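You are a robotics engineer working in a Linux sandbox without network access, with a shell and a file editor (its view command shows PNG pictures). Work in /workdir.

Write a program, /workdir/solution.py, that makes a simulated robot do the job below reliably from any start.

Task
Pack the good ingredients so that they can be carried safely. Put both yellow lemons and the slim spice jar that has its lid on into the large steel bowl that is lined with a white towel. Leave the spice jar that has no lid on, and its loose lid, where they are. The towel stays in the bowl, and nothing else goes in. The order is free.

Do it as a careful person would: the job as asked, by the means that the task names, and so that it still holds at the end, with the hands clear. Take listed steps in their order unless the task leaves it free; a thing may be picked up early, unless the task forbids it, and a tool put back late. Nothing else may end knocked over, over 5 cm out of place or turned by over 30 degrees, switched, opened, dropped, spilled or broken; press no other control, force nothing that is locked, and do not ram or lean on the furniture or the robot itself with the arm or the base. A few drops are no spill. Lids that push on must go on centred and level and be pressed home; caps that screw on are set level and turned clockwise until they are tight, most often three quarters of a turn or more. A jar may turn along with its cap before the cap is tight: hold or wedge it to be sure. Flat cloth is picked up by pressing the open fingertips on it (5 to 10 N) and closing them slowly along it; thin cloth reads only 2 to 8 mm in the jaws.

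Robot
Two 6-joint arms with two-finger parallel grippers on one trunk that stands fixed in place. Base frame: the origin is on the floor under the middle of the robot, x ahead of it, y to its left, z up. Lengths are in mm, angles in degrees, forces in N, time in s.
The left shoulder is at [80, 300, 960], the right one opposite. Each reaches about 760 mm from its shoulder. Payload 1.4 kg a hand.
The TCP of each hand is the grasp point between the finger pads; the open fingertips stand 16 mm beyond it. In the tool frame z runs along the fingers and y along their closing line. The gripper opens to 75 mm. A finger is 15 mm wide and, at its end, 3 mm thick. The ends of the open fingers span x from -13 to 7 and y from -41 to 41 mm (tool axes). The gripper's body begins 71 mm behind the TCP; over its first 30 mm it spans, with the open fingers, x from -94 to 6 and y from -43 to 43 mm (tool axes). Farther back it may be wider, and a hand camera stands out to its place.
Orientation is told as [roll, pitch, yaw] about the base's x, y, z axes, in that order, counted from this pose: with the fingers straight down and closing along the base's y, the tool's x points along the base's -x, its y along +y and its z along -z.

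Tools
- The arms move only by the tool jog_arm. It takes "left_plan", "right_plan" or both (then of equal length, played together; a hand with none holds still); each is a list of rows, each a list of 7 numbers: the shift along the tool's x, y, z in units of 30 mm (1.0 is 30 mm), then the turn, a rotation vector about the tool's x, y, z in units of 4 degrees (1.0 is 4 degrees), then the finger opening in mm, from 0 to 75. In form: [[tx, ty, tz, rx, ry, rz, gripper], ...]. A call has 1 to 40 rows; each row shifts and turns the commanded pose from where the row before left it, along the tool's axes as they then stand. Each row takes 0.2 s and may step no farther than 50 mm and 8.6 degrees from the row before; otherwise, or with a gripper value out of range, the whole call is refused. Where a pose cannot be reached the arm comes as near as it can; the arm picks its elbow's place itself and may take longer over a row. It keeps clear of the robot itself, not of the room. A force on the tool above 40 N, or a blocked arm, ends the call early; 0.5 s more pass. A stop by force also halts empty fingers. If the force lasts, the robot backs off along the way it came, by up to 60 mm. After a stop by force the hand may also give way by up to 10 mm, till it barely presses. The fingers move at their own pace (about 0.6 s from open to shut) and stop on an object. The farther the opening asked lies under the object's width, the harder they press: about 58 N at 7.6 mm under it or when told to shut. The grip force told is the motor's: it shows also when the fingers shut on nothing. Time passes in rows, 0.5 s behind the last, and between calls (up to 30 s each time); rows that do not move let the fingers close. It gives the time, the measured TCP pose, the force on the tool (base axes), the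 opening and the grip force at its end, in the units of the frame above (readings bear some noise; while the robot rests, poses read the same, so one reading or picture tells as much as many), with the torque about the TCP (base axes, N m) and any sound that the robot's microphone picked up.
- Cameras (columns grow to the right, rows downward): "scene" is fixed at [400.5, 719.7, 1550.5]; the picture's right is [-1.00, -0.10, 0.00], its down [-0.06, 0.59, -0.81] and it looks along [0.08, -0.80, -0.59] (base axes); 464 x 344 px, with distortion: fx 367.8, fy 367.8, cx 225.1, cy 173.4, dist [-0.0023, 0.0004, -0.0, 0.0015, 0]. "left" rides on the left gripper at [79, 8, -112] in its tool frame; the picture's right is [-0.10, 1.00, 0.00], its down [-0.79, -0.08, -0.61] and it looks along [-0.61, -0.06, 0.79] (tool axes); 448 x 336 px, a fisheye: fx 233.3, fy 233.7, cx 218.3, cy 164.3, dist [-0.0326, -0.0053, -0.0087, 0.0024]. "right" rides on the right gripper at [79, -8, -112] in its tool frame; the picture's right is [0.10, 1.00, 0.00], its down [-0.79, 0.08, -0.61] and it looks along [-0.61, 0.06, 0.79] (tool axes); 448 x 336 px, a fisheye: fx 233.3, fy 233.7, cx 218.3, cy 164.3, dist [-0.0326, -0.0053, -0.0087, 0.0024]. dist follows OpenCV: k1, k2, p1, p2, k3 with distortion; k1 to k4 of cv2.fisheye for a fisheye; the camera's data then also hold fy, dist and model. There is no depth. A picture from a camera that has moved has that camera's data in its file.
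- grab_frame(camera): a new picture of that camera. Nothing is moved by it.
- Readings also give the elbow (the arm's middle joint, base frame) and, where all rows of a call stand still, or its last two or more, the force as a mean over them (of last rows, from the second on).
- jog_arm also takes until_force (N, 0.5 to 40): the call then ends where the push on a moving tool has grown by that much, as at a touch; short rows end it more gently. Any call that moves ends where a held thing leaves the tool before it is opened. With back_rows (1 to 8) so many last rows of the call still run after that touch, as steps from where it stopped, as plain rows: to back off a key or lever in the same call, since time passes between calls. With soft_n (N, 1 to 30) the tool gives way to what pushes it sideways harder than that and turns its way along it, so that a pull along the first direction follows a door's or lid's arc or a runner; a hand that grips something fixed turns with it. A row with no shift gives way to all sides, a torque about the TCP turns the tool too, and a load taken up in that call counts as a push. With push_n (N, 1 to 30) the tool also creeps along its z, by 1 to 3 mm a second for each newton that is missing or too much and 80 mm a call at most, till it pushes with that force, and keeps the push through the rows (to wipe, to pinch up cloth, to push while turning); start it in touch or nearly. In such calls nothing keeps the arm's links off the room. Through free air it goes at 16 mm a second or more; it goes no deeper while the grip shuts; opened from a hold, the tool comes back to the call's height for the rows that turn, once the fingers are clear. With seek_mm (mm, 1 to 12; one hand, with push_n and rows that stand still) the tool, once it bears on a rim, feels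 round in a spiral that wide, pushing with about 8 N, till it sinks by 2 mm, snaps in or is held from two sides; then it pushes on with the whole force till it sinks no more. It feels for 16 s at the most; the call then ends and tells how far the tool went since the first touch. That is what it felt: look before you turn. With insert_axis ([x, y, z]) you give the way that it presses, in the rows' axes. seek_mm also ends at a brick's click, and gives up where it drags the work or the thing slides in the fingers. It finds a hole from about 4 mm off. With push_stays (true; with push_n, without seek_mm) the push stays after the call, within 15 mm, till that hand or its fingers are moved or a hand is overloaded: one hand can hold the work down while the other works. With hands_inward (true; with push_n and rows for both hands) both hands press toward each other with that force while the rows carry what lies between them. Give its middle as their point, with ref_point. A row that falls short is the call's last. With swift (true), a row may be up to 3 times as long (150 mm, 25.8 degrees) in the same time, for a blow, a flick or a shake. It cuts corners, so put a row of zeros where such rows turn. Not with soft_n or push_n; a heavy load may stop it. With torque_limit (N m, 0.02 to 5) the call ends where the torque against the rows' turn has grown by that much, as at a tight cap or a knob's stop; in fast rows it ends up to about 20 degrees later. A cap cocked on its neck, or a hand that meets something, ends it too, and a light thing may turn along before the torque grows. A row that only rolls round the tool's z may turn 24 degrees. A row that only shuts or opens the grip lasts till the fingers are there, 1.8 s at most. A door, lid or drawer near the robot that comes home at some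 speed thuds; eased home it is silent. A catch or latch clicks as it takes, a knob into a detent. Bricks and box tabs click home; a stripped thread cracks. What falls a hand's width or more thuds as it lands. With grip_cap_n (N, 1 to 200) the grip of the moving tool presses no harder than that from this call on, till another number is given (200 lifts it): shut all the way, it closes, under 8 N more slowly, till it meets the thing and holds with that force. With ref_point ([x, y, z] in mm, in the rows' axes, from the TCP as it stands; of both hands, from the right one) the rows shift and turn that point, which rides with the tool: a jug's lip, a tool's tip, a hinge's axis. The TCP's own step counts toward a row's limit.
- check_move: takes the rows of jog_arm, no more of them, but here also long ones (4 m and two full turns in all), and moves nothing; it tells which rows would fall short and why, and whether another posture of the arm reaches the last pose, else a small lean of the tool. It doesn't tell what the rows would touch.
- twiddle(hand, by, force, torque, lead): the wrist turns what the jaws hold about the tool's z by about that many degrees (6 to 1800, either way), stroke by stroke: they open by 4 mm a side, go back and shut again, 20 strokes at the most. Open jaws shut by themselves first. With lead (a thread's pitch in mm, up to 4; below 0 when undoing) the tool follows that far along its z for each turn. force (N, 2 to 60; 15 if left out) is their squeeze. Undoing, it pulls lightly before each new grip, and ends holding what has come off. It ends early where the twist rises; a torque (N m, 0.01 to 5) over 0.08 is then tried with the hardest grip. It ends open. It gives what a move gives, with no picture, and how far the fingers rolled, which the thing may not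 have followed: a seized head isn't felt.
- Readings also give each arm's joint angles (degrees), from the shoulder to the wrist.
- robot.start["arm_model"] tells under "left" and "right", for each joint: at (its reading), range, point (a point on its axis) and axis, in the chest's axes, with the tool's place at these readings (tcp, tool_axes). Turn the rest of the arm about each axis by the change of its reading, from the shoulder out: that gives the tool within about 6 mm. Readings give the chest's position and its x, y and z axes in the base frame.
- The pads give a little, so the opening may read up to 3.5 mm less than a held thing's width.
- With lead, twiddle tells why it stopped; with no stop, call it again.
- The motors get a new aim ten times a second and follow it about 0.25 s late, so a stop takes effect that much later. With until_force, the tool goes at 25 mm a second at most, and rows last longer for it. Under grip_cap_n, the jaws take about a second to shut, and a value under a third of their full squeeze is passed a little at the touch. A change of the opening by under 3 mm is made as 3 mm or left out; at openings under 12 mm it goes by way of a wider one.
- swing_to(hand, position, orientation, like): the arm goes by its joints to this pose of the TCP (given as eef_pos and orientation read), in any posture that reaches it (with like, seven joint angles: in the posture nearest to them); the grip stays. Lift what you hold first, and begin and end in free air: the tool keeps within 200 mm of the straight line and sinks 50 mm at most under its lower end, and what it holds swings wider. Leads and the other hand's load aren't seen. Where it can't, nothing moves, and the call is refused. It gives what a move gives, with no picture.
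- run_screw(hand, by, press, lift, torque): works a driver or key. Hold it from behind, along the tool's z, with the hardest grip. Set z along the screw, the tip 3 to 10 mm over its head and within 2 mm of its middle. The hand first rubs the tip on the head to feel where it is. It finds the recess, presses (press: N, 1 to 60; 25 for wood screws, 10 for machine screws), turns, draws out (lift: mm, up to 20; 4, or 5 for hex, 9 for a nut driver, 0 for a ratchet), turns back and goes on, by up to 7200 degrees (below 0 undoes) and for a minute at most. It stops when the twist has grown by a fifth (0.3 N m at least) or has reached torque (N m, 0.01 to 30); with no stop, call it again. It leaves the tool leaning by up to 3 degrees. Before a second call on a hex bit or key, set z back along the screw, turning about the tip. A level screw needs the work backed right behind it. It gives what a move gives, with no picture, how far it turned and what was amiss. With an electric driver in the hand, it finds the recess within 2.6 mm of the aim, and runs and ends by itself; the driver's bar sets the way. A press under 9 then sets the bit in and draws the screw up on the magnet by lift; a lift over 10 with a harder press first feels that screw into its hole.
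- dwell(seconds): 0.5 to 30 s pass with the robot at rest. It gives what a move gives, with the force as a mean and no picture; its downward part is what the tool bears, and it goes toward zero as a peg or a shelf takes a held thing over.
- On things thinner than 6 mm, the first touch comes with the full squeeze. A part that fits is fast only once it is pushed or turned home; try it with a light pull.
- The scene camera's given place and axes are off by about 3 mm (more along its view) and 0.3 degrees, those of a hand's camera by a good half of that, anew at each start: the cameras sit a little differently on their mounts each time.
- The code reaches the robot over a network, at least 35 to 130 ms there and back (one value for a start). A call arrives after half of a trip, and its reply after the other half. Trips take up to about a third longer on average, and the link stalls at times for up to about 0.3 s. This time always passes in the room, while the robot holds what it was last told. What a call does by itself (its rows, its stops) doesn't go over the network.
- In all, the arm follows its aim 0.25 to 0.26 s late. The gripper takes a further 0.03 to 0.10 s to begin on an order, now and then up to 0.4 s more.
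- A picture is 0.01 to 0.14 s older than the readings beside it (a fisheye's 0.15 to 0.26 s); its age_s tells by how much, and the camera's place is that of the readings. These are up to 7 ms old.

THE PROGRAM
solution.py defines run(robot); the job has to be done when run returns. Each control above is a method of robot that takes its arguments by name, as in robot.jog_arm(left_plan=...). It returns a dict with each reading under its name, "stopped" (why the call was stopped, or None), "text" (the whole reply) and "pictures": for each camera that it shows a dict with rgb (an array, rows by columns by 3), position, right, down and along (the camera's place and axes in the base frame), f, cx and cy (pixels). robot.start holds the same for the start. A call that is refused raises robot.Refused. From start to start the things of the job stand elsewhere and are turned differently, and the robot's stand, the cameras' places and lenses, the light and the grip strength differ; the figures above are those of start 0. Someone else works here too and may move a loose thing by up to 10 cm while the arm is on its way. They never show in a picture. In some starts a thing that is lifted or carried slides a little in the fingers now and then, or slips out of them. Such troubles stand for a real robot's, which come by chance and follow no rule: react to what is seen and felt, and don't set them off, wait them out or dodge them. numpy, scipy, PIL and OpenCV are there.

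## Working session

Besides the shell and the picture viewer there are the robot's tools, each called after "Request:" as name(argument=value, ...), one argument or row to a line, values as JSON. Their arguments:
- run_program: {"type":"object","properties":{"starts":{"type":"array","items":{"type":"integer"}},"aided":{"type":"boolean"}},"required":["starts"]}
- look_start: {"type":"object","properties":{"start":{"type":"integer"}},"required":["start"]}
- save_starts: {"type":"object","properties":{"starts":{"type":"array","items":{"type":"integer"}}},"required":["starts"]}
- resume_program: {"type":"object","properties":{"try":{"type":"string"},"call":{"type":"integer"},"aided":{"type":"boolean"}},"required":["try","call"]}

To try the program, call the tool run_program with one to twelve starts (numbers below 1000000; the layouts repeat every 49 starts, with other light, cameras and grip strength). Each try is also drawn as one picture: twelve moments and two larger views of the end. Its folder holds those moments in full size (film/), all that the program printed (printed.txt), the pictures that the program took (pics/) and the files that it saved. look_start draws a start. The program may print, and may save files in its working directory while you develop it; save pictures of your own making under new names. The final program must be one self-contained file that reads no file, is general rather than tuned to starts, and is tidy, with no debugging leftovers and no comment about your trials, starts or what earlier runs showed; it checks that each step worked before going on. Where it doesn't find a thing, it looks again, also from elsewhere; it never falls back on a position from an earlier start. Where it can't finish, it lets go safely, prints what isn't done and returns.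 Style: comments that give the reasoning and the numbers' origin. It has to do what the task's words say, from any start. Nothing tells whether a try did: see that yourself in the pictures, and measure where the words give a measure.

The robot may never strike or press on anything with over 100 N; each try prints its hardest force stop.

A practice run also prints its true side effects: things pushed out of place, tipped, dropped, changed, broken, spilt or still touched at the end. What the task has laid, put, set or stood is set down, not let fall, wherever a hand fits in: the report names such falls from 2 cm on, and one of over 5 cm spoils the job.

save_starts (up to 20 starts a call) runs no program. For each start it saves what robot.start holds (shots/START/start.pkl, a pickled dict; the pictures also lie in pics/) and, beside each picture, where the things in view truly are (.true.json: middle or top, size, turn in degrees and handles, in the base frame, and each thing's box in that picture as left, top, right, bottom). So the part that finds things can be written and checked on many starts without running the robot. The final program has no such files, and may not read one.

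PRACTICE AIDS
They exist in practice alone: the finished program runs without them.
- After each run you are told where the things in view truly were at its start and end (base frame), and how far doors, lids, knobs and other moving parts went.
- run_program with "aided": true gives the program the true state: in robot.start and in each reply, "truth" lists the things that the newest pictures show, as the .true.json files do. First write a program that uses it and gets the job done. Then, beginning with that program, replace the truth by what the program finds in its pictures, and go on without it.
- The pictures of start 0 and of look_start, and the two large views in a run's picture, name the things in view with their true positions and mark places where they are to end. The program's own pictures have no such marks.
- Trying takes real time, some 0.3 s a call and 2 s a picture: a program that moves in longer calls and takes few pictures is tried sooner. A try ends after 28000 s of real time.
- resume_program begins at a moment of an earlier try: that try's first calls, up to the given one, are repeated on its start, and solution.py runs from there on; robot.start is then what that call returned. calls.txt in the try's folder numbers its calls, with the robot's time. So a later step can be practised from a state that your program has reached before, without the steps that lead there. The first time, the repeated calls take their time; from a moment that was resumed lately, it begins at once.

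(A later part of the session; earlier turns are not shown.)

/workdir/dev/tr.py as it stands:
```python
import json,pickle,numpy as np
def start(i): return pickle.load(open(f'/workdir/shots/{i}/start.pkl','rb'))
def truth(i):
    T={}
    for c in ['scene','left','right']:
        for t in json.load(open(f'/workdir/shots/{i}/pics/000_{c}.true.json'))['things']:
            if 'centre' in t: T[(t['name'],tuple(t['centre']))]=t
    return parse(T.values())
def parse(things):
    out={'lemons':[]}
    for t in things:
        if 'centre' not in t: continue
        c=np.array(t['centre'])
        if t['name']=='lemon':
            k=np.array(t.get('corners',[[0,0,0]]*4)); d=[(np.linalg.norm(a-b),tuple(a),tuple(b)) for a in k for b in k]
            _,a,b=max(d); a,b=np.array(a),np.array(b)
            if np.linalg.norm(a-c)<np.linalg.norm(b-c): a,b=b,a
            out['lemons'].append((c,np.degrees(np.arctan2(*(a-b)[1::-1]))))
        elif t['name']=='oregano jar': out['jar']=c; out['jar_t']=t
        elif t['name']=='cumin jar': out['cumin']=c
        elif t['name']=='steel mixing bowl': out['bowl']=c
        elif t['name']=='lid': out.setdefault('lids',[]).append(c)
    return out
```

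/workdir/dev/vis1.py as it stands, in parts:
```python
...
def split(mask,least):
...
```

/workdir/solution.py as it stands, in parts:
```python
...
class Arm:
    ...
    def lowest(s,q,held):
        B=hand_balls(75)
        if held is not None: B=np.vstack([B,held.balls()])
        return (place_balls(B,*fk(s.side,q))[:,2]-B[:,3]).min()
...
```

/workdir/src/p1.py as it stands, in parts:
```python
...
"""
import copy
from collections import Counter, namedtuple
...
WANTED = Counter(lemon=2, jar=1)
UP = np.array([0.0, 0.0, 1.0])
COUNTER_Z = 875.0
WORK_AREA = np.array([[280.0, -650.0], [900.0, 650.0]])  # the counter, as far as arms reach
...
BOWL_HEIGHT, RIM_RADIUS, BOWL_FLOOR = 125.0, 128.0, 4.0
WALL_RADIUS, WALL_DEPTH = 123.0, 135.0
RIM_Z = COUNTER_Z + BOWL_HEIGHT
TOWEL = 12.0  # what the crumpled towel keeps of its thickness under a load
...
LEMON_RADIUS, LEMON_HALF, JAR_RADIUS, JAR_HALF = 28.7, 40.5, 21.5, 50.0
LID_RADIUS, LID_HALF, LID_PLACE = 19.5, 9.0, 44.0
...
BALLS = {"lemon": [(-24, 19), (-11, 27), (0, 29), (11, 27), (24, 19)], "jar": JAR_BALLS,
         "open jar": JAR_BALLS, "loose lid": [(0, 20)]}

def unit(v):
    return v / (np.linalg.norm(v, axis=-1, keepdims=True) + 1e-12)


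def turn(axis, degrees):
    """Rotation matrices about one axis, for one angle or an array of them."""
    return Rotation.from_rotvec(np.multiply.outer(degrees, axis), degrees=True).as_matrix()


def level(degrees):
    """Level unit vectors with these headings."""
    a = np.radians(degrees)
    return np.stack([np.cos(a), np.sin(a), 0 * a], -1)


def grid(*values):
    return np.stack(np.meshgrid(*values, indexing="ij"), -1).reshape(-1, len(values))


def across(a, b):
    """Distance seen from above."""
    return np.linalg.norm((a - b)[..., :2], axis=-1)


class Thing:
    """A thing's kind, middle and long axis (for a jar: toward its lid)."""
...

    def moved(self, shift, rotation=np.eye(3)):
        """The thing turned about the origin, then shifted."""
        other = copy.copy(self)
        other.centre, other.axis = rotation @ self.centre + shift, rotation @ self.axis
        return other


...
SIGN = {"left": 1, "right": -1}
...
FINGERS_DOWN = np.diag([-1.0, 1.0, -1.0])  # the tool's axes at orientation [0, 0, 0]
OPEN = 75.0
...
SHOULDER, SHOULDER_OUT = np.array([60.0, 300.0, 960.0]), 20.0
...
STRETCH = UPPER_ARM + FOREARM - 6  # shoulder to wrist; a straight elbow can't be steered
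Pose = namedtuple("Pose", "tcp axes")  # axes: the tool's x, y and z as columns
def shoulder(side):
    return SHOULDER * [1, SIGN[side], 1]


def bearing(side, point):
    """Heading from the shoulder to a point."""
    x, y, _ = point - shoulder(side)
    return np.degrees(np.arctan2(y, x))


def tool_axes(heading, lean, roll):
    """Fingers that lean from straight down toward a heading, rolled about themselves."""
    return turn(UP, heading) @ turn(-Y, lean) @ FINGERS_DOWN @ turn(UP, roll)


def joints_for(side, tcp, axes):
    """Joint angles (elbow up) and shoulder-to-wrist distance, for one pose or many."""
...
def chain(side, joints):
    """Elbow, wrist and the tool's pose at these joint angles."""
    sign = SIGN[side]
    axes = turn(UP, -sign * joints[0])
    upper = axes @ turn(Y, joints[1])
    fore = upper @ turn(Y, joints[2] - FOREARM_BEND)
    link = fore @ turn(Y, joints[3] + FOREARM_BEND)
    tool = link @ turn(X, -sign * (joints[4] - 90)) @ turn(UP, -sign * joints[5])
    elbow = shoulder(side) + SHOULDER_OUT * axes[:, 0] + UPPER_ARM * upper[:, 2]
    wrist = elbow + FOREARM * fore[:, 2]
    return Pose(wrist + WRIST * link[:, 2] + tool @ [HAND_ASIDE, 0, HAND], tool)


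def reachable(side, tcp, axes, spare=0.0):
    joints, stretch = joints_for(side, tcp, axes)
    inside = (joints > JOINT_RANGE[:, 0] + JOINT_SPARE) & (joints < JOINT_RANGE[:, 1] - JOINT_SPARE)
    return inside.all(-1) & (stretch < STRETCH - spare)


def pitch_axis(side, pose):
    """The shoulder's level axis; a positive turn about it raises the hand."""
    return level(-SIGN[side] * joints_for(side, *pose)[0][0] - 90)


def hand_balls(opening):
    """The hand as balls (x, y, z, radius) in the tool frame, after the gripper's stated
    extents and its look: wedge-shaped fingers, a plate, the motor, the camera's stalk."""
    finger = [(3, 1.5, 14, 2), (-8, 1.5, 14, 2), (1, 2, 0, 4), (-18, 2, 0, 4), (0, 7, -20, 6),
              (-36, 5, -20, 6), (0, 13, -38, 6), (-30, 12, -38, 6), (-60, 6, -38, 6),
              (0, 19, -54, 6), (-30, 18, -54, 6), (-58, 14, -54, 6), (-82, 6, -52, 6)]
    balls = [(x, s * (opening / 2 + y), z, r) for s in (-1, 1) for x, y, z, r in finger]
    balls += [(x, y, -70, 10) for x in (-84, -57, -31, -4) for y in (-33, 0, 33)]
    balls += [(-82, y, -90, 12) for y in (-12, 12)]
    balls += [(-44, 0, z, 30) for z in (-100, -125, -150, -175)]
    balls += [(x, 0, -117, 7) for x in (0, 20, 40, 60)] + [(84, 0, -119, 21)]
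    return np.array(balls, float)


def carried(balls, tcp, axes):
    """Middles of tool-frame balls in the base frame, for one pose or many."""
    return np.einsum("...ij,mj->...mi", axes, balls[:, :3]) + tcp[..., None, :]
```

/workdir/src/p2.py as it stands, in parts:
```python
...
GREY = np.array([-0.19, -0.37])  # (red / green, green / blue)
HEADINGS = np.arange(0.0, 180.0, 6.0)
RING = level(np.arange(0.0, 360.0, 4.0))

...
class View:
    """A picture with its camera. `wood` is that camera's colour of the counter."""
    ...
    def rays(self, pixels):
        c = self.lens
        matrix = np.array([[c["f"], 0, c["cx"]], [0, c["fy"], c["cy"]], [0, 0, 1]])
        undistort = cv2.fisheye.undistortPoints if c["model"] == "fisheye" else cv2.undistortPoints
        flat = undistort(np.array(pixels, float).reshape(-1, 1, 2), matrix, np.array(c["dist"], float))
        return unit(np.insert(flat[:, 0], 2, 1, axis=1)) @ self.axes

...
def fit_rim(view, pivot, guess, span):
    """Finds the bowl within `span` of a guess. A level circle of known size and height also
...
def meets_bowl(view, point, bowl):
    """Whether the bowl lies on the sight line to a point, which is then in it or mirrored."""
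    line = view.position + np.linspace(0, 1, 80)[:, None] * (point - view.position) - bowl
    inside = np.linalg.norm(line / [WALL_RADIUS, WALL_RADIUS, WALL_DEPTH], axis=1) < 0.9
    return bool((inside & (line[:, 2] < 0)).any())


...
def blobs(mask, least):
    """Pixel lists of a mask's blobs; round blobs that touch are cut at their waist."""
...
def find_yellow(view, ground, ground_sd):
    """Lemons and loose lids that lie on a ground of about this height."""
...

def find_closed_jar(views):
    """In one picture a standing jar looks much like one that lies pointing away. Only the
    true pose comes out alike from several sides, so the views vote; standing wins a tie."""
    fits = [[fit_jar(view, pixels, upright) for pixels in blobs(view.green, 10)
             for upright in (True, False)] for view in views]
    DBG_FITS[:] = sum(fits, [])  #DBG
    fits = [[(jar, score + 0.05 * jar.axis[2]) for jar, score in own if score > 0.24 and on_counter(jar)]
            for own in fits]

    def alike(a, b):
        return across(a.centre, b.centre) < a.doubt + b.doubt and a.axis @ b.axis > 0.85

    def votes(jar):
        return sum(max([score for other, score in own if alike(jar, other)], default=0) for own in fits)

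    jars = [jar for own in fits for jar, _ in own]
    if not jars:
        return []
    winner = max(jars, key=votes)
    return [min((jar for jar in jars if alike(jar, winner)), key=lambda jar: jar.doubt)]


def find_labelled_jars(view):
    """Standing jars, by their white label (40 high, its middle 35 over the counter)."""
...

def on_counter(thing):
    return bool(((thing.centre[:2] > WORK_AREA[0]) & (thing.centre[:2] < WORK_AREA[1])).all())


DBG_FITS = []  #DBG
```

```bash
cd /workdir/src; python3 - <<'E'
s=open('p1.py').read()
s=s.replace('''    balls += [(-44, 0, z, 30) for z in (-100, -125, -150, -175)]
''','''    balls += [(-44, 0, z, 30) for z in (-100, -125, -150, -175, -205, -240)]
''').replace('''    """Elbow, wrist and the tool's pose at these joint angles."""''','''    """The tool's pose at these joint angles."""''')
s+='''def lowest(balls, tcp, axes):
    return (carried(balls, tcp, axes)[..., 2] - balls[:, 3]).min(-1)


def angle_between(axes, other):
    trace = np.einsum("...ij,...ij->...", axes, other)
    return np.degrees(np.arccos(np.clip((trace - 1) / 2, -1, 1)))


'''
open('p1.py','w').write(s)
s=open('p2.py').read()
s=s.replace("def find_closed_jar(views):","def find_closed_jar(views, bowl):").replace('''    fits = [[(jar, score + 0.05 * jar.axis[2]) for jar, score in own if score > 0.24 and on_counter(jar)]
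            for own in fits]
''','''    fits = [[(jar, score + 0.05 * jar.axis[2]) for jar, score in own
             if score > 0.24 and on_counter(view, jar, bowl)] for view, own in zip(views, fits)]
''')
a=s.index('def on_counter'); b=s.index('DBG_FITS = []')
s=s[:a]+'''def on_counter(view, thing, bowl):
    """Whether a sighting is of something on the counter: not in the bowl, not mirrored in it."""
    telling = thing.centre + (thing.kind == "jar") * LID_PLACE * thing.axis
    return ((thing.centre[:2] > WORK_AREA[0]).all() and (thing.centre[:2] < WORK_AREA[1]).all()
            and across(telling, bowl) > 95 and not meets_bowl(view, telling, bowl))


def find_on_counter(views, bowl):
    """All things on the counter, each by its surest sighting."""
    things = find_closed_jar(views, bowl)
    sightings = [thing for view in views
                 for thing in find_yellow(view, COUNTER_Z, view.height_sd) + find_labelled_jars(view)
                 if on_counter(view, thing, bowl)]
    for new in sorted(sightings, key=lambda thing: thing.doubt):
        same = [old for old in things if BALLS[old.kind] is BALLS[new.kind]
                and across(old.centre, new.centre) < max(45, old.doubt + new.doubt)]
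        if not same:
            things.append(new)
        elif new.kind == "lemon":
            same[0].add_heading(new.heading_misfit)
    return things


def find_in_bowl(view, bowl):
    """Lemons in the bowl and places of a green lid there, both taken from the rim's middle."""
    lemons = [thing.moved(-bowl) for thing in find_yellow(view, COUNTER_Z + 32, 18)
              if thing.kind == "lemon" and across(thing.centre, bowl) < 105]
    lids = []
    for pixels in sorted(blobs(view.green, 20), key=len, reverse=True):
        ray = view.rays(pixels.mean(0))[0]
        lid = view.position + ray * (COUNTER_Z + 52 - view.position[2]) / min(ray[2], -0.05)
        if across(lid, bowl) < 115:
            lids.append(lid - bowl)
    return lemons, lids


'''+s[b:]
open('p2.py','w').write(s)
s=open('p1.py').read()
s=s.replace('''    def moved(self, shift''','''    def add_heading(self, misfit):
        """A lemon seen end-on looks round; each further view narrows its heading down."""
        self.heading_misfit = self.heading_misfit + misfit
        self.axis = level(HEADINGS[self.heading_misfit.argmin()])

    def moved(self, shift''').replace('''

def unit(v):''','''HEADINGS = np.arange(0.0, 180.0, 6.0)  # the ways a lemon is tried lying


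def unit(v):''',1)
open('p1.py','w').write(s)
s=open('p2.py').read().replace("HEADINGS = np.arange(0.0, 180.0, 6.0)\n","")
open('p2.py','w').write(s)
E
cat > p3.py <<'E'
# ---------------------------------------------------------------- planning

GRIP_POINT = np.array([-5.0, 0.0, -2.0])  # the middle of the pads, in the tool frame
STAND_OFF = 90.0  # back along the fingers: the camera has the whole thing in view
WITHDRAW = 30.0  # back along the fingers after letting go: the tips are past the thing's middle
# Hand and load travel above this height: the rim, 20 that a loaded hand hangs lower than
# it reads, 15 for the joints' play, and as much again to spare.
CARRY_Z = RIM_Z + 60

Grasp = namedtuple("Grasp", "pose cost")


def orientations(side, point, headings, leans, rolls):
    """Tool axes for all combinations; headings count from the shoulder's bearing to a point."""
    angles = grid(bearing(side, point) + headings, leans, rolls)
    return tool_axes(*angles.T), angles


def clearance(middles, radii, bowl, things):
    """Least gap from each set of balls to the bowl's outside and to the things."""
    out, over = across(middles, bowl) - RIM_RADIUS, middles[..., 2] - bowl[2]
    gap = np.where((out > 0) & (over > 0), np.hypot(out, over), np.maximum(out, over))
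    for thing in things:
        for *middle, radius in thing.balls():
            gap = np.minimum(gap, np.linalg.norm(middles - middle, axis=-1) - radius)
    return (gap - radii).min(-1)


def plan_grasp(side, thing, bowl, others, settled=None):
    """The best way for this arm to take a thing, or None. The hand keeps the axes `settled`
    unless others are clearly better. Costs are about 1 for a trifle and 50 for a real risk."""
    standing = thing.axis[2] > 0.7
    if thing.kind == "lemon":
        # Closing fingers turn a lemon straight; at 50 degrees askew it still fits between them.
        most_skew, best_lean, ground, grips = 50, 20, -LEMON_RADIUS, [(0, 0), (5, 0), (5, 6)]
    elif standing:
        # Taken at this lean, the jar lies level when the hand is rolled over in the bowl.
        most_skew, best_lean, ground, grips = 3, 55, -JAR_HALF, [(5, 0), (16, 0)]
    else:
        most_skew, best_lean, ground, grips = 15, 20, -JAR_RADIUS, [(6, 0), (6, 4)]
    ground += thing.centre[2]

    axes, _ = orientations(side, thing.centre, np.arange(-90, 91, 6), np.arange(0, 71, 2.5),
                           np.arange(-180, 180, 5))
    cost = np.zeros(len(axes))
    if settled is not None:
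        cost = np.r_[0, 4 + 0.02 * angle_between(axes, settled)**2]
        axes = np.concatenate([settled[None], axes])
    skew = np.degrees(np.arcsin(np.abs(axes[:, :, 1] @ thing.axis).clip(0, 1)))
    slope = np.degrees(np.arcsin(np.abs(axes[:, 2, 1]).clip(0, 1)))  # of the closing line
    lean = np.degrees(np.arccos(-axes[:, 2, 2].clip(-1, 1)))
    cost += 0.02 * skew**2 + 0.04 * slope**2 + (0.016 if standing else 0.004) * (lean - best_lean)**2
    keep = (skew < most_skew) & (slope < 28)
    axes, cost = axes[keep], cost[keep]

    hand = hand_balls(OPEN)
    tips, palm = hand[:, 2] > -5, hand[:, 2] < -60
    best = None
    for higher, farther_out in grips:
        tcp = thing.centre + higher * UP - axes @ (GRIP_POINT + [0, 0, farther_out])
        ok = reachable(side, tcp, axes) & reachable(side, tcp - STAND_OFF * axes[:, :, 2], axes)
        if not ok.any():
            continue
        tcp, ways = tcp[ok], axes[ok]
        middles = carried(hand, tcp, ways)
        # A fingertip may come near the counter and the palm near the thing: both are aimed by eye.
        gaps = [(middles[..., 2] - hand[:, 3] - ground + 12 * tips).min(1),
                clearance(middles[:, palm], hand[palm, 3], bowl, [thing]) + 12]
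        gaps += [clearance(middles - back * ways[:, None, :, 2], hand[:, 3], bowl, others)
                 for back in (0, STAND_OFF / 2, STAND_OFF)]
        gap = np.min(gaps, 0)
        joints, stretch = joints_for(side, tcp, ways)
        total = (cost[ok] + 0.06 * np.maximum(25 - gap, 0)**2 + 3 * np.maximum(8 - gap, 0)
                 + 0.02 * np.maximum(stretch - STRETCH + 20, 0)**2 + 0.0005 * joints[:, 5]**2
                 + higher - grips[0][0] + farther_out)
        k = total.argmin()
        if best is None or total[k] < best.cost:
            best = Grasp(Pose(tcp[k], ways[k]), total[k])
            DBG_PLAN[:] = [round(float(v)) for v in (gap[k], skew[keep][ok][k], slope[keep][ok][k], lean[keep][ok][k], stretch[k], joints[k, 5], higher, farther_out, total[k])]  #DBG
    return best


def rest_height(points, radii, packed):
    """How low the middles of balls can sink from above at these places. All is taken from the
    rim's middle, and all that lies outside the bowl counts as high as the rim."""
    out = np.hypot(points[..., 0], points[..., 1])
    on_wall = -(WALL_DEPTH - radii) * np.sqrt(np.maximum(1 - (out / (WALL_RADIUS - radii))**2, 0))
    on_rim = np.sqrt(np.maximum(radii**2 - np.maximum(WALL_RADIUS - out, 0)**2, 0))
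    height = np.maximum(on_wall + on_rim, BOWL_FLOOR - BOWL_HEIGHT + radii)
    for x, y, z, radius in packed:
        room = (radii + radius)**2 - (points[..., 0] - x)**2 - (points[..., 1] - y)**2
        height = np.where(room > 0, np.maximum(height, z + np.sqrt(np.abs(room))), height)
    return height


def plan_release(side, load, opening, bowl, packed, avoid):
    """Where the hand can bring its load lowest in the bowl: a pose taken from the rim's
    middle, or None. Places in `avoid` have been tried."""
    # Only with the hand rolled sideways does its camera pass over the rim and see into the bowl.
    axes, angles = orientations(side, bowl, np.arange(-40, 41, 10), np.arange(15, 64, 3),
                                np.r_[-140:-59:10, 60:141:10])
    spots = np.vstack([radius * level(np.arange(0, 360, 360 / count))
                       for radius, count in ((0, 1), (18, 6), (36, 12), (50, 16), (64, 16))])
    way, spot = grid(np.arange(len(axes)), np.arange(len(spots))).T
    tcp = (spots[spot] - axes[way] @ load.centre) * [1, 1, 0]
    keep = reachable(side, bowl + tcp - 70 * UP, axes[way])
    way, spot, tcp = way[keep], spot[keep], tcp[keep]
    filled = np.vstack([np.zeros((0, 4))] + [thing.balls() for thing in packed])

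    def stop(balls, margin):
        """The TCP's height when the first of these balls comes within `margin` of something.
        Packed things give way, so the margin is meant for the bowl alone."""
        offsets = carried(balls, np.zeros(3), axes).astype(np.float32)[way]
        points = offsets[..., :2] + tcp[:, None, :2].astype(np.float32)
        near = filled - [0, 0, 0, 0.7 * margin]
        return (rest_height(points, np.float32(balls[:, 3] + margin), near) - offsets[..., 2]).max(1)

    hand = hand_balls(opening)
    hand = hand[hand[:, 2] > -160]
    withdrawn = hand[hand[:, 2] < -45] - [0, 0, WITHDRAW, 0]
    load_stop = stop(load.balls(), TOWEL)
    hand_stop, wary_stop = (stop(np.vstack([hand, withdrawn]), margin) for margin in (7, 17))
    tcp[:, 2] = np.maximum(load_stop, hand_stop)
    drop = np.maximum(hand_stop - load_stop, 0) + 0.5 * np.maximum(wary_stop - tcp[:, 2], 0)
    cost = tcp[:, 2] + (axes @ load.centre)[way, 2] + 1.2 * drop
    cost += 0.02 * (angles[way, 0] - bearing(side, bowl))**2 / 10
    if load.kind == "jar":
        cost += 30 * (axes @ load.axis)[way, 2]**2  # laid level, it has nowhere to topple
    for place in avoid:
        cost += 40 * (across(tcp, place) < 35)
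    cost[~reachable(side, bowl + tcp, axes[way], spare=6)] = np.inf
    if not np.isfinite(cost).any():
        return None
    k = cost.argmin()
    DBG_PLAN[:] = [round(float(v)) for v in (*spots[spot[k], :2], *angles[way[k]], RIM_Z + tcp[k, 2], RIM_Z + load_stop[k], RIM_Z + hand_stop[k], RIM_Z + wary_stop[k], cost[k])]  #DBG
    return Pose(tcp[k], axes[way[k]])


def plan_lookout(side, bowl, roll_sign):
    """A pose from which the hand's camera looks steeply into the bowl, past the fingertips."""
    camera = np.array([79.0, 0.0, -112.0])
    sight = np.array([-0.28, 0.0, 0.96])  # the middle of the picture's part above the fingers
    axes, _ = orientations(side, bowl, np.arange(-30, 31, 10), np.arange(15, 66, 2.5),
                           roll_sign * np.arange(40, 131, 10))
    tcp = bowl - 70 * UP - axes @ (camera + 330 * sight)
    ok = reachable(side, tcp, axes, spare=10) & (lowest(hand_balls(OPEN), tcp, axes) > CARRY_Z)
    k = np.where(ok, (axes @ sight)[:, 2], np.inf).argmin()
    return Pose(tcp[k], axes[k]) if ok[k] else None


def above(side, pose, balls, height):
    """The pose moved straight up until these balls clear a height. Where the arm can't do
    that, the hand leans or draws in as little as it takes."""
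    lean, draw = grid(np.arange(-20.0, 41, 1), [0, 15, 30, 60]).T
    axes = turn(pitch_axis(side, pose), lean) @ pose.axes
    tcp = pose.tcp - draw[:, None] * level(bearing(side, pose.tcp))
    tcp += np.maximum(height - lowest(balls, tcp, axes), 0)[:, None] * UP
    k = (np.abs(lean) + 0.6 * draw + 1000 * ~reachable(side, tcp, axes, spare=5)).argmin()
    return Pose(tcp[k], axes[k])


def swung(side, pose, way):
    """The pose after the shoulder alone has raised it by this much."""
    joints = joints_for(side, *pose)[0]
    joints[1] -= np.degrees(way / (across(pose.tcp, shoulder(side)) - SHOULDER_OUT))
    return chain(side, joints)


DBG_PLAN = []  #DBG
E
cat > p4.py <<'E'
# ---------------------------------------------------------------- moving

class Setback(Exception):
    """A step did not work; the job goes on with a fresh look."""


class Arm:
    """One arm. `load` is what it holds, as a Thing in the tool frame."""

    def __init__(self, robot, side):
        self.robot, self.side = robot, side
        self.grip, self.load = OPEN, None
        self.read(robot.start)

    def read(self, reply):
        turned = Rotation.from_euler("xyz", reply[self.side + "_orientation"], degrees=True)
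        self.pose = Pose(np.array(reply[self.side + "_eef_pos"]), turned.as_matrix() @ FINGERS_DOWN)
        self.opening = reply[self.side + "_opening"]

    def balls(self):
        hand = hand_balls(OPEN)
        return hand if self.load is None else np.vstack([hand, self.load.balls()])

    def play(self, rows, **options):
        for first in range(0, len(rows), 40):
            plan = [[*map(float, row), float(self.grip)] for row in rows[first:first + 40]]
            reply = self.robot.jog_arm(**{self.side + "_plan": plan}, **options)
            self.read(reply)
            if reply["stopped"]:
                raise Setback(f"the {self.side} arm was stopped: {reply['stopped']}")

    def move(self, poses, step=30.0):
        """Goes through the poses with all joints moving evenly, `step` mm a row at most."""
        rows, last = [], self.pose
        for pose in poses:
            start, end = (joints_for(self.side, *p)[0] for p in (last, pose))
            count = 1 + int(max(np.linalg.norm(pose.tcp - last.tcp) / step,
                                np.abs(end - start).max() / 6))
            for share in np.arange(1, count + 1) / count:
                goal = chain(self.side, start + share * (end - start))
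                shift = last.axes.T @ (goal.tcp - last.tcp)
                twist = Rotation.from_matrix(last.axes.T @ goal.axes).as_rotvec(degrees=True)
                parts = 1 + int(max(np.linalg.norm(shift) / 45, np.linalg.norm(twist) / 8))
                for k in range(parts):
                    done = Rotation.from_rotvec(twist * k / parts, degrees=True).as_matrix()
                    rows.append([*(done.T @ shift / parts / 30), *(twist / parts / 4)])
                last = goal
        self.play(rows)

    def reach(self, poses, tolerance, step=30.0):
        """Like move, then makes up for what the joints' friction has swallowed."""
        self.move(poses, step)
        for _ in range(4):
            if (np.linalg.norm(poses[-1].tcp - self.pose.tcp) < tolerance
                    and angle_between(poses[-1].axes, self.pose.axes) < 1 + tolerance / 3):
                break
            self.move(poses[-1:], min(step, 10))
        note("reach", self.side, _, poses[-1].tcp, self.pose.tcp - poses[-1].tcp, angle_between(poses[-1].axes, self.pose.axes))  #DBG

    def fingers(self, opening, **options):
        self.grip = opening
        self.play([[0] * 6] * 2, **options)

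    def way_up(self, pose):
        """Poses from this one up to carrying height."""
        heights = np.linspace(lowest(self.balls(), *pose), CARRY_Z, 5)[1:]
        return [above(self.side, pose, self.balls(), height) for height in heights]

    def rise(self):
        if lowest(self.balls(), *self.pose) < CARRY_Z - 12:
            self.reach(self.way_up(self.pose), 12, step=20)
        if lowest(self.balls(), *self.pose) < CARRY_Z - 25:
            raise Setback(f"the {self.side} hand did not come up")

    def travel(self, pose, tolerance):
        """Up, across above everything on the counter, and down to the pose."""
        self.rise()
        down = self.way_up(pose)[::-1]
        start, end = (joints_for(self.side, *p)[0] for p in (self.pose, down[0]))
        count = 1 + int(np.abs(end - start).max() / 20)
        over = [above(self.side, chain(self.side, start + k / count * (end - start)),
                      self.balls(), CARRY_Z) for k in range(1, count)]
        if lowest(self.balls(), *pose) > CARRY_Z - 12:
            self.reach(over + [pose], tolerance)
        else:
            self.reach(over + down[:1], 15)
            self.reach(down[1:] + [pose], tolerance, step=20)

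    def lower(self, z):
        """Sinks until something bears the hand or the TCP is down at z. The force reading is
        too rough for a light bowl, but the soft arm falls behind its command at a touch:
        8 mm lost are about 4 N. With one joint moving, free steps lose 2 mm at most."""
        self.move([swung(self.side, self.pose, -40)], step=15)  # takes up the shoulder's play
        lost = []
        while self.pose.tcp[2] > z + 2 and sum(lost[-2:]) < 7 and sum(lost[-3:]) < 9:
            goal = swung(self.side, self.pose, -7)
            self.move([goal])
            lost.append(self.pose.tcp[2] - goal.tcp[2])
        note("lower", self.side, self.pose.tcp, z, np.array(lost))  #DBG


# ---------------------------------------------------------------- the job

GRIP_FORCE = 25.0  # holds many times a lemon's weight and leaves no mark
HELD_WIDTH = {"lemon": (47, 72), "jar": (35, 48)}  # what the opening reads on each; pads give 3.5
# Stand-offs at which the camera aims anew. Nearer than 50 the hand shades the jar's lid.
LOOKS = {"lemon": (STAND_OFF, 50, 22), "jar": (STAND_OFF, 50)}
# Where a hand looks over the counter from: x, y outward, z, heading outward, lean. The first
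# is also where it waits, out of the other's way; the rest see behind fingers and bowl.
VIEWPOINTS = [(330, 320, 1140, -5, 28), (450, 250, 1150, -10, 36), (400, 400, 1130, 25, 30),
              (330, 260, 1090, -15, 14)]
ROUNDS = 14  # three things, with room for second tries and for searching


def viewpoint(side, number):
    x, y, z, heading, lean = VIEWPOINTS[number]
    return Pose(np.array([x, SIGN[side] * y, z], float), tool_axes(SIGN[side] * heading, lean, 0))


class Job:
    def __init__(self, robot):
        self.robot = robot
        self.arms = {side: Arm(robot, side) for side in SIGN}
        self.wood = {}  # each camera's colour of the counter, from its first wide view
        self.bowl = None
        self.things = []  # on the counter
        self.packed = []  # let go of or seen in the bowl, taken from the rim's middle
        self.confirmed = Counter()  # how many of each kind have been seen in the bowl
        self.failures = []  # places where a pick went wrong

    def look(self, camera):
        # A fisheye's picture is a quarter second old, and the arm has only just come to rest.
        time.sleep(0.2)
        picture = self.robot.grab_frame(camera=camera)["pictures"][camera]
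        view = View(picture, camera != "scene", self.wood.get(camera))
        self.wood[camera] = view.wood
        return view

    def go_home(self):
        for side, arm in self.arms.items():
            if np.linalg.norm(arm.pose.tcp - viewpoint(side, 0).tcp) > 20:
                arm.rise()
                arm.grip = OPEN
                arm.travel(viewpoint(side, 0), 15)

    def survey(self, number):
        """Finds the bowl and what is on the counter, with the hands at this viewpoint."""
        views = [self.look("scene")]
        for side, arm in self.arms.items():
            if number:
                arm.travel(viewpoint(side, number), 15)
            views.append(self.look(side))
        self.go_home()
        middle = np.array([*WORK_AREA.mean(0), RIM_Z])
        fits = (fit_rim(view, view.position, middle, 280) for view in views)
        fit = next(filter(None, fits), None)  # the fixed camera is the truest, so it comes first
        if fit is None and self.bowl is None:
            raise Setback("the bowl is not in sight")
        self.bowl = fit.bowl if fit else self.bowl
        self.things = find_on_counter(views, self.bowl)
        note("survey", number, self.bowl, fit and fit.support, *[(t.kind, t.centre, t.axis, round(t.doubt)) for t in self.things])  #DBG

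    def choose(self):
        """The arm, thing and grasp to go on with, or None."""
        options = []
        for thing in self.things:
            if self.confirmed[thing.kind] >= WANTED[thing.kind]:
                continue
            # The jar goes first: it is in the way where it stands, and it packs best underneath.
            bias = 40 * sum(across(thing.centre, place) < 40 for place in self.failures)
            bias -= 30 * (thing.kind == "jar")
            others = [other for other in self.things if other is not thing]
            for side, arm in self.arms.items():
                if SIGN[side] * thing.centre[1] > -60:  # farther over, the other hand waits
                    grasp = plan_grasp(side, thing, self.bowl, others)
                    if grasp:
                        options.append((grasp.cost + bias, arm, thing, grasp))
        return min(options, key=lambda option: option[0])[1:] if options else None

    def sight(self, arm, thing):
        """The thing as this hand's camera sees it now, and all else on the counter."""
        seen = find_on_counter([self.look(arm.side)], self.bowl)
        note("sight", arm.side, *[(t.kind, t.centre, t.axis, round(t.doubt)) for t in seen])  #DBG
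        same = [t for t in seen if t.kind == thing.kind and across(t.centre, thing.centre) < 160]
        if not same:
            raise Setback(f"the {thing.kind} is no longer where it was seen")
        now = min(same, key=lambda t: across(t.centre, thing.centre))
        others = [t for t in self.things if t is not thing]
        return now, others + [t for t in seen if t is not now
                              and all(across(t.centre, old.centre) > 45 for old in others)]

    def approach(self, arm, thing, grasp):
        """Brings the open fingers round the thing; returns it as last seen."""
        def backed(distance):
            return Pose(grasp.pose.tcp - distance * grasp.pose.axes[:, 2], grasp.pose.axes)

        stand_offs = LOOKS[thing.kind] + (0,)
        arm.travel(backed(STAND_OFF), 6)
        stage, last, corrections = 0, thing, 0
        for _ in range(14):
            now, others = self.sight(arm, thing if stage == 0 else last)
            others = [t for t in others if t is not thing]
            # Up to 35 mm are the hand's own error; more means that the thing has been moved.
            moved = (np.linalg.norm(now.centre - last.centre) > (35 if last is thing else 22)
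                     or (now.kind == "jar" and now.axis @ last.axis < 0.85))
            if now.kind == "lemon" and not moved:
                now.add_heading(0.6 * last.heading_misfit)
            last, settled = now, grasp.pose.axes
            grasp = plan_grasp(arm.side, now, self.bowl, others, None if moved else settled)
            note("grasp", stage, moved, DBG_PLAN, now.axis)  #DBG
            if grasp is None:
                raise Setback(f"the {thing.kind} is out of the {arm.side} arm's reach")
            if moved or angle_between(grasp.pose.axes, settled) > (35 if stage == 0 else 12):
                arm.travel(backed(STAND_OFF), 6)
                stage = 0
                continue
            # The open fingers have 9 mm to spare on each side of a lemon.
            aside = abs((arm.pose.tcp - grasp.pose.tcp) @ grasp.pose.axes[:, 1])
            if aside > (18 if stage == 0 else 5) and corrections < 3:
                corrections += 1
            else:
                stage += 1
            arm.reach([backed(stand_offs[stage])], 3, step=10)
            if stand_offs[stage] == 0:
                return now
        raise Setback(f"the hand did not get round the {thing.kind}")

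    def pick(self, arm, thing, grasp):
        self.failures.append(thing.centre)
        thing = self.approach(arm, thing, grasp)
        arm.fingers(0, grip_cap_n=GRIP_FORCE)
        note("closed", arm.opening)  #DBG
        arm.load = thing.moved(-arm.pose.axes.T @ arm.pose.tcp, arm.pose.axes.T)
        arm.load.centre[1] = 0  # the fingers have centred it
        arm.source = arm.pose
        self.check_hold(arm)
        arm.rise()
        self.check_hold(arm)
        self.failures.pop()

    def check_hold(self, arm):
        least, most = HELD_WIDTH[arm.load.kind]
        if not least < arm.opening < most:
            raise Setback(f"the {arm.load.kind} is not in the {arm.side} hand")

    def aim(self, arm, release):
        """Hovers over the release pose as this hand's camera sees the bowl. Returns that pose
        as the arm will read it, or None where it has to be planned anew."""
        goal = Pose(self.bowl + release.tcp, release.axes)
        for attempt in range(4):
            hover = goal
            while lowest(arm.balls(), *hover) < CARRY_Z:
                hover = swung(arm.side, hover, 5)
            arm.travel(hover, 4)
            self.check_hold(arm)
            fit = fit_rim(self.look(arm.side), arm.pose.tcp, self.bowl, 130)
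            note("aim", fit and (fit.bowl, Rotation.from_matrix(fit.tilt).as_rotvec(degrees=True), fit.rise, fit.support))  #DBG
            if fit is None:
                return None
            self.bowl, before = fit.bowl, goal
            goal = Pose(fit.bowl + release.tcp - fit.rise * UP, fit.tilt.T @ release.axes)
            if not reachable(arm.side, *goal, spare=-4):
                return None
            if attempt and across(goal.tcp, before.tcp) < 5:
                return goal
        return None

    def place(self, arm):
        """Sets the load down in the bowl and draws the hand out."""
        tried = []
        for attempt in range(5):
            opening = min(OPEN, arm.opening + 18)
            release = plan_release(arm.side, arm.load, opening, self.bowl, self.packed, tried)
            note("release", DBG_PLAN)  #DBG
            if release is None:
                break
            tried.append(release.tcp)
            goal = self.aim(arm, release)
            if goal is None:
                continue
            arm.lower(goal.tcp[2] - 6)
            # Stopped well short, the hand is on the rim or the load on top of something.
            short = arm.pose.tcp[2] - goal.tcp[2]
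            if short < 30 + 5 * attempt:
                self.packed.append(arm.load.moved(release.tcp, release.axes))
                self.let_go(arm, opening)
                return True
            arm.rise()
        return False

    def let_go(self, arm, opening):
        """Opens and slides the fingers out backward, so that the lower one lifts nothing."""
        arm.load = None
        snap(arm.side, "down")  #DBG
        arm.fingers(opening)
        snap(arm.side, "open")  #DBG
        tcp, axes = arm.pose
        # On the turn from down to up, the shoulder's friction swallows the first 15 mm.
        arm.move([Pose(tcp + 15 * UP - WITHDRAW * axes[:, 2], axes)], step=8)
        note("withdrawn", arm.pose.tcp - tcp)  #DBG
        arm.rise()

    def put_back(self, arm):
        """Sets the load down where it came from."""
        arm.travel(Pose(arm.source.tcp + 50 * UP, arm.source.axes), 6)
        arm.lower(arm.source.tcp[2] - 5)
        self.let_go(arm, OPEN)

    def inspect(self, arm, roll_sign):
        """Looks into the bowl and notes what lies where."""
        pose = plan_lookout(arm.side, self.bowl, roll_sign)
        if pose is None:
            return
        arm.grip = OPEN
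        arm.travel(pose, 15)
        view = self.look(arm.side)
        fit = fit_rim(view, arm.pose.tcp, self.bowl, 130)
        lemons, lids = find_in_bowl(fit.view, fit.bowl) if fit else find_in_bowl(view, self.bowl)
        self.confirmed |= Counter(lemon=min(len(lemons), 2), jar=min(len(lids), 1))
        hidden = [t for t in self.packed if t.kind == "lemon"]
        for lemon in lemons[:len(hidden)]:
            hidden.remove(min(hidden, key=lambda t: across(t.centre, lemon.centre)))
        jars = [t for t in self.packed if t.kind == "jar"][-1:]
        if lids:
            # A jar keeps the heading that it was laid down with; one that fell in points outward.
            axis = unit((jars[0].axis if jars else lids[0]) * [1, 1, 0])
            jars = [Thing("jar", lids[0] - LID_PLACE * axis - 5 * UP, axis)]
        self.packed = lemons + hidden + jars
        note("inspect", fit and (fit.bowl, fit.support), len(lemons), len(lids), *[(t.kind, t.centre + [0, 0, 1000], t.axis) for t in self.packed])  #DBG

    def recover(self):
        """After a setback: frees a hand that has lost its load, and brings both up."""
        for arm in self.arms.values():
            if arm.load is not None:
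                self.robot_rest(arm)
                least, most = HELD_WIDTH[arm.load.kind]
                if not least < arm.opening < most:
                    arm.load = None
                    arm.fingers(min(OPEN, most + 10))  # shut, it might pinch the towel
            arm.rise()

    def robot_rest(self, arm):
        arm.read(self.robot.dwell(seconds=1.5))

    def missing(self):
        return WANTED - self.confirmed

    def work(self):
        searches = 0
        for _ in range(ROUNDS):
            try:
                self.recover()
                arm = next((arm for arm in self.arms.values() if arm.load is not None), None)
                if arm is None:
                    self.go_home()
                    self.survey(searches)
                    if not self.missing():
                        return
                    choice = self.choose()
                    if choice is None:
                        # What isn't on the counter may be in the bowl, or show from elsewhere.
                        side = ("left", "right")[searches % 2]
                        self.inspect(self.arms[side], (-1) ** (searches // 2))
                        searches += 1
                        if searches == len(VIEWPOINTS):
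                            return
                        continue
                    searches, arm = 0, choice[0]
                    self.pick(*choice)
                if self.place(arm):
                    roll = joints_for(arm.side, *arm.pose)[0][5]
                    self.inspect(arm, -SIGN[arm.side] * np.sign(roll))
                else:
                    self.put_back(arm)
            except (Setback, self.robot.Refused) as trouble:
                print(f"Setback: {trouble}")

    def finish(self):
        """Leaves the hands empty and clear, and says how the job stands."""
        try:
            self.recover()
            for arm in self.arms.values():
                if arm.load is not None:
                    self.put_back(arm)
            self.go_home()
        except (Setback, self.robot.Refused) as trouble:
            print(f"The hands may not be clear: {trouble}")
        missing = ", ".join(f"{count} {kind}" for kind, count in self.missing().items())
        print(f"Not done. Not seen in the bowl: {missing}." if missing
              else "Done: both lemons and the closed jar were seen in the bowl.")


def run(robot):
    job = Job(robot)
    job.work()
    job.finish()
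E
sed -i 's/^import copy$/import copy\nimport time/' p1.py
cat > dbg.py <<'E'


# ---- development only
import pickle, sys, traceback
np.set_printoptions(precision=1, suppress=True, linewidth=250)
_LOG, _NOTES, _R = [], [], []
def _fmt(a):
    if isinstance(a, (tuple, list)): return '(' + ' '.join(_fmt(x) for x in a) + ')'
    if isinstance(a, (float, np.floating)): return f'{a:.2f}' if abs(a) < 2 else f'{a:.1f}'
    return str(a)
def note(*a): _NOTES.append(f'{_R[0].clock:6.1f} #{_R[0].n} ' + ' '.join(_fmt(x) for x in a))
def snap(cam, tag):
    if _R[0].aided: _R[0].grab_frame(camera=cam, tag=tag)
class _Spy:
    def __init__(s, robot):
        s.robot, s.start, s.Refused, s.clock, s.n = robot, robot.start, robot.Refused, 0, 0
        s.last = robot.start; s.aided = 'truth' in robot.start
    def __getattr__(s, name):
        def call(**kw):
            tag = kw.pop('tag', None); s.n += 1
            try: r = getattr(s.robot, name)(**kw)
            except s.Refused as e: note('REFUSED', name, e); raise
            s.clock = r.get('clock', s.clock)
            if name == 'grab_frame':
                f = sys._getframe(2); cam = kw['camera']
                _LOG.append(dict(n=s.n, tag=tag or f.f_code.co_name, cam=cam, pic=r['pictures'][cam], truth=r.get('truth'), read={k: v for k, v in s.last.items() if k not in ('pictures', 'truth', 'text', 'arm_model')}))
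                if r.get('truth'): note('  T', cam, tag or '', *[f"{t['name'][:4]}{[round(v) for v in t['centre']]}".replace(' ', '') for t in r['truth'] if 'centre' in t])
            else:
                s.last = r
                if r.get('stopped'): note('STOP', r['stopped'], '|', r['text'][-300:].replace('\n', ' / '))
                elif any(w in r['text'] for w in ('sound', 'thud', 'short', 'reach')): note('TEXT', [l for l in r['text'].split('\n') if any(w in l for w in ('sound', 'thud', 'short', 'reach'))])
            return r
        return call
_run = run
def run(robot):
    spy = _Spy(robot); _R[:] = [spy]
    try: _run(spy)
    except Exception: traceback.print_exc(file=sys.stdout)
    finally:
        print(f'calls {spy.n} clock {spy.clock:.0f} pics {len(_LOG)}')
        open('notes.txt', 'w').write('\n'.join(_NOTES) + '\n'); pickle.dump(_LOG, open('log.pkl', 'wb'))
E
cat > build.sh <<'E'
#!/bin/bash
cd /workdir/src
if [ "$1" = final ]; then cat p1.py p2.py p3.py p4.py | grep -v '#DBG' > ../solution.py; else cat p1.py p2.py p3.py p4.py dbg.py > ../solution.py; fi
python3 -m py_compile ../solution.py && wc -l ../solution.py
E
chmod +x build.sh; ./build.sh
cat > ../dev/b3.py <<'E'
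import sys,time,pickle
for f in ('p1','p2','p3','p4'): exec(open(f'/workdir/src/{f}.py').read())
import tr
np.set_printoptions(precision=0,suppress=True,linewidth=170)
for s in SIGN:
    print([bool(reachable(s,*viewpoint(s,k))) for k in range(4)],[round(lowest(hand_balls(75),*viewpoint(s,k))) for k in range(4)])
for i in map(int,sys.argv[1:]):
    T=tr.truth(i); b=np.r_[T['bowl'][:2],1000]
    th=[Thing('jar',T['jar'],UP)]+[Thing('lemon',c,level(a)) for c,a in T['lemons']]
    cu=[Thing('open jar',b+[140,-200,-75],UP),Thing('loose lid',b+[120,-280,-116],UP)]; packed=[]; print(i,b)
    while th:
        t=th.pop(0); side='left' if t.centre[1]>b[1] else 'right'
        t0=time.time(); g=plan_grasp(side,t,b,th+cu); t1=time.time(); G=list(DBG_PLAN)
        load=t.moved(-g.pose.axes.T@g.pose.tcp,g.pose.axes.T)
        r=plan_release(side,load,60 if t.kind=='jar' else 71,b,packed,[]); t2=time.time()
        packed.append(load.moved(r.tcp,r.axes)); lo=plan_lookout(side,b,np.sign(DBG_PLAN[4]))
        print('  ',side,t.kind,G,DBG_PLAN,f'{t1-t0:.1f} {t2-t1:.1f}',lo and lo.tcp)
E
cd ../dev; python3 b3.py 0 8 9 16
```

```text
1188 ../solution.py
[False, True, True, False] [1124, 1135, 1114, 1074]
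[False, True, True, False] [1124, 1135, 1114, 1074]
0 [ 580.  -50. 1000.]
   left jar [28, 0, 0, 55, 315, 0, 5, 0, 0] [18, -31, -34, 39, -110, 943, 943, 919, 931, -56] 0.2 0.4 [ 507.   33. 1103.]
   left lemon [21, 2, 0, 28, 491, -35, 0, 0, 2] [-45, -45, -74, 54, -100, 966, 966, 946, 966, -31] 1.1 1.0 [ 507.   33. 1103.]
   right lemon [21, 3, 0, 18, 391, 12, 0, 0, 1] [-24, 59, 26, 33, 60, 956, 956, 955, 961, -38] 1.3 1.9 [ 503.  -92. 1116.]
8 [ 530.    0. 1000.]
   left jar [28, 0, 0, 55, 194, 0, 5, 0, 0] [18, 0, -23, 21, 110, 929, 929, 913, 926, -66] 0.4 0.4 [ 454.   43. 1116.]
   left lemon [21, 2, 0, 25, 475, -61, 0, 0, 3] [0, 64, 7, 27, 70, 949, 949, 941, 949, -45] 1.4 1.5 [ 454.   43. 1116.]
   right lemon [21, 2, 0, 28, 457, 12, 0, 0, 1] [-59, 24, 53, 21, 60, 953, 953, 942, 949, -43] 0.8 2.0 [ 459.  -51. 1116.]
9 [ 630.   50. 1000.]
   left jar [28, 0, 0, 55, 307, 0, 5, 0, 0] [31, -18, -14, 42, -100, 941, 941, 920, 939, -56] 0.2 0.3 [ 543.  119. 1103.]
   left lemon [16, 24, 8, 50, 502, -40, 0, 0, 26] [-24, -59, -44, 42, -90, 948, 948, 940, 950, -49] 0.3 0.9 [ 543.  119. 1103.]
   right lemon [21, 1, 0, 15, 443, -47, 0, 0, 2] [0, 64, 22, 60, 80, 982, 982, 981, 991, -11] 1.4 0.7 [ 533.  -20. 1097.]
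16 [ 630.  -50. 1000.]
   left jar [28, 0, 0, 55, 320, 0, 5, 0, 0] [46, -19, -42, 57, 100, 961, 961, 948, 959, -39] 0.2 0.2 [ 523.    5. 1097.]
   left lemon [14, 24, 25, 58, 510, -50, 5, 6, 70] [45, 45, -12, 54, 100, 949, 947, 949, 956, -49] 0.1 0.5 [ 523.    5. 1097.]
   right lemon [21, 2, 0, 35, 485, 11, 0, 0, 2] [-18, 31, 44, 39, 100, 960, 960, 953, 959, -39] 0.6 1.2 [ 543. -119. 1103.]
```

```bash
cd /workdir/src; python3 - <<'E'
for f in ('p1','p2','p3','p4'): exec(open(f'/workdir/src/{f}.py').read())
np.set_printoptions(precision=0,suppress=True,linewidth=170)
for v in [(330,320,1140,-5,28),(330,320,1120,-5,28),(330,320,1130,-5,30),(330,260,1090,-15,14),(330,260,1085,-15,20)]:
    print(v,joints_for('left',np.array(v[:3],float),tool_axes(v[3],v[4],0)))
s=open('p3.py').read()
s=s.replace('''Grasp = namedtuple("Grasp", "pose cost")''','''Grasp = namedtuple("Grasp", "pose cost")
Release = namedtuple("Release", "tcp axes leeway")  # leeway: how much lower it may feel its way''')
s=s.replace("    return Pose(tcp[k], axes[way[k]])","    return Release(tcp[k], axes[way[k]], min(tcp[k, 2] - hand_stop[k] + 4, 22))")
open('p3.py','w').write(s)
s=open('p4.py').read()
s=s.replace("arm.lower(goal.tcp[2] - 6)","arm.lower(goal.tcp[2] - release.leeway)").replace("(330, 320, 1140, -5, 28)","(330, 320, 1125, -5, 30)").replace("(330, 260, 1090, -15, 14)","(330, 260, 1085, -15, 21)")
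open('p4.py','w').write(s)
E
./build.sh
```

```text
(330, 320, 1140, -5, 28) (array([ -6.,  -5.,  73.,  85.,  85., -10.]), np.float64(449.74269460599857))
(330, 320, 1120, -5, 28) (array([ -6.,  -8.,  80.,  80.,  85., -10.]), np.float64(431.4454482679823))
(330, 320, 1130, -5, 30) (array([ -6.,  -9.,  79.,  80.,  84., -10.]), np.float64(434.9636807519458))
(330, 260, 1090, -15, 14) (array([ 8.,  2., 76., 88., 88., -6.]), np.float64(442.95018698963037))
(330, 260, 1085, -15, 20) (array([ 8., -4., 84., 80., 88., -7.]), np.float64(423.0842236253754))
1189 ../solution.py
```

Request:
run_program(
  starts=[0,8],
  aided=true,
)

```text
start 0: the program ran to its end; ended at 202 s after 161 calls; force stops 0; side effects: none; picture: runs/007_start0/film.png
truly, at the start (base frame, mm): oregano jar middle [510.0, 147.0, 925.0], turned 143.0 degrees; lemon middle [599.0, 295.0, 903.0]; lemon middle [452.0, -379.0, 903.0]; lid middle [510.0, 147.0, 969.0], turned 143.0 degrees; white dish towel middle [576.0, -51.0, 919.0], its own corners [[532.0, -8.0, 892.0], [547.0, -103.0, 890.0], [638.0, -80.0, 919.0], [625.0, 28.0, 956.0]], 20% lying open; steel mixing bowl middle [580.0, -50.0, 937.0], turned -90.0 degrees; lid middle [700.0, -330.0, 884.0], turned -90.0 degrees; cumin jar middle [720.0, -250.0, 925.0], turned -90.0 degrees
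truly, at the end (base frame, mm): oregano jar middle [611.0, -46.0, 922.0], turned -45.0 degrees; lemon middle [547.0, -99.0, 932.0]; lemon middle [564.0, 10.0, 929.0]; lid middle [578.0, -75.0, 922.0], turned -45.0 degrees; steel mixing bowl middle [580.0, -50.0, 937.0], turned -90.0 degrees; white dish towel middle [571.0, -54.0, 902.0], its own corners [[539.0, -22.0, 887.0], [555.0, -102.0, 886.0], [636.0, -84.0, 914.0], [590.0, 29.0, 911.0]], 20% lying open; lid middle [700.0, -330.0, 884.0], turned -90.0 degrees; cumin jar middle [720.0, -250.0, 925.0], turned -90.0 degrees
Done: both lemons and the closed jar were seen in the bowl.
calls 161 clock 201 pics 37

start 8: the program ran to its end; ended at 278 s after 210 calls; force stops 0; side effects: none; picture: runs/007_start8/film.png
truly, at the start (base frame, mm): oregano jar middle [387.0, 272.0, 925.0], turned -26.0 degrees; lemon middle [549.0, 336.0, 903.0]; lemon middle [574.0, -242.0, 903.0]; lid middle [387.0, 272.0, 969.0], turned -26.0 degrees; white dish towel middle [526.0, -1.0, 919.0], its own corners [[482.0, 42.0, 892.0], [497.0, -53.0, 890.0], [588.0, -30.0, 919.0], [575.0, 78.0, 956.0]], 20% lying open; steel mixing bowl middle [530.0, 0.0, 937.0], turned -90.0 degrees; lid middle [650.0, -280.0, 884.0], turned -90.0 degrees; cumin jar middle [670.0, -200.0, 925.0], turned -90.0 degrees
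truly, at the end (base frame, mm): oregano jar middle [515.0, -28.0, 920.0], turned -172.0 degrees; lemon middle [581.0, -15.0, 930.0]; lemon middle [539.0, 58.0, 933.0]; lid middle [650.0, -280.0, 884.0], turned -90.0 degrees; lid middle [513.0, 17.0, 919.0], turned -172.0 degrees; steel mixing bowl middle [520.0, -4.0, 937.0], turned -79.0 degrees; cumin jar middle [670.0, -200.0, 925.0], turned -90.0 degrees; white dish towel middle [512.0, 3.0, 904.0], its own corners [[463.0, 26.0, 893.0], [500.0, -61.0, 888.0], [589.0, -5.0, 896.0], [513.0, 85.0, 918.0]], 20% lying open
Done: both lemons and the closed jar were seen in the bowl.
calls 210 clock 277 pics 43
```

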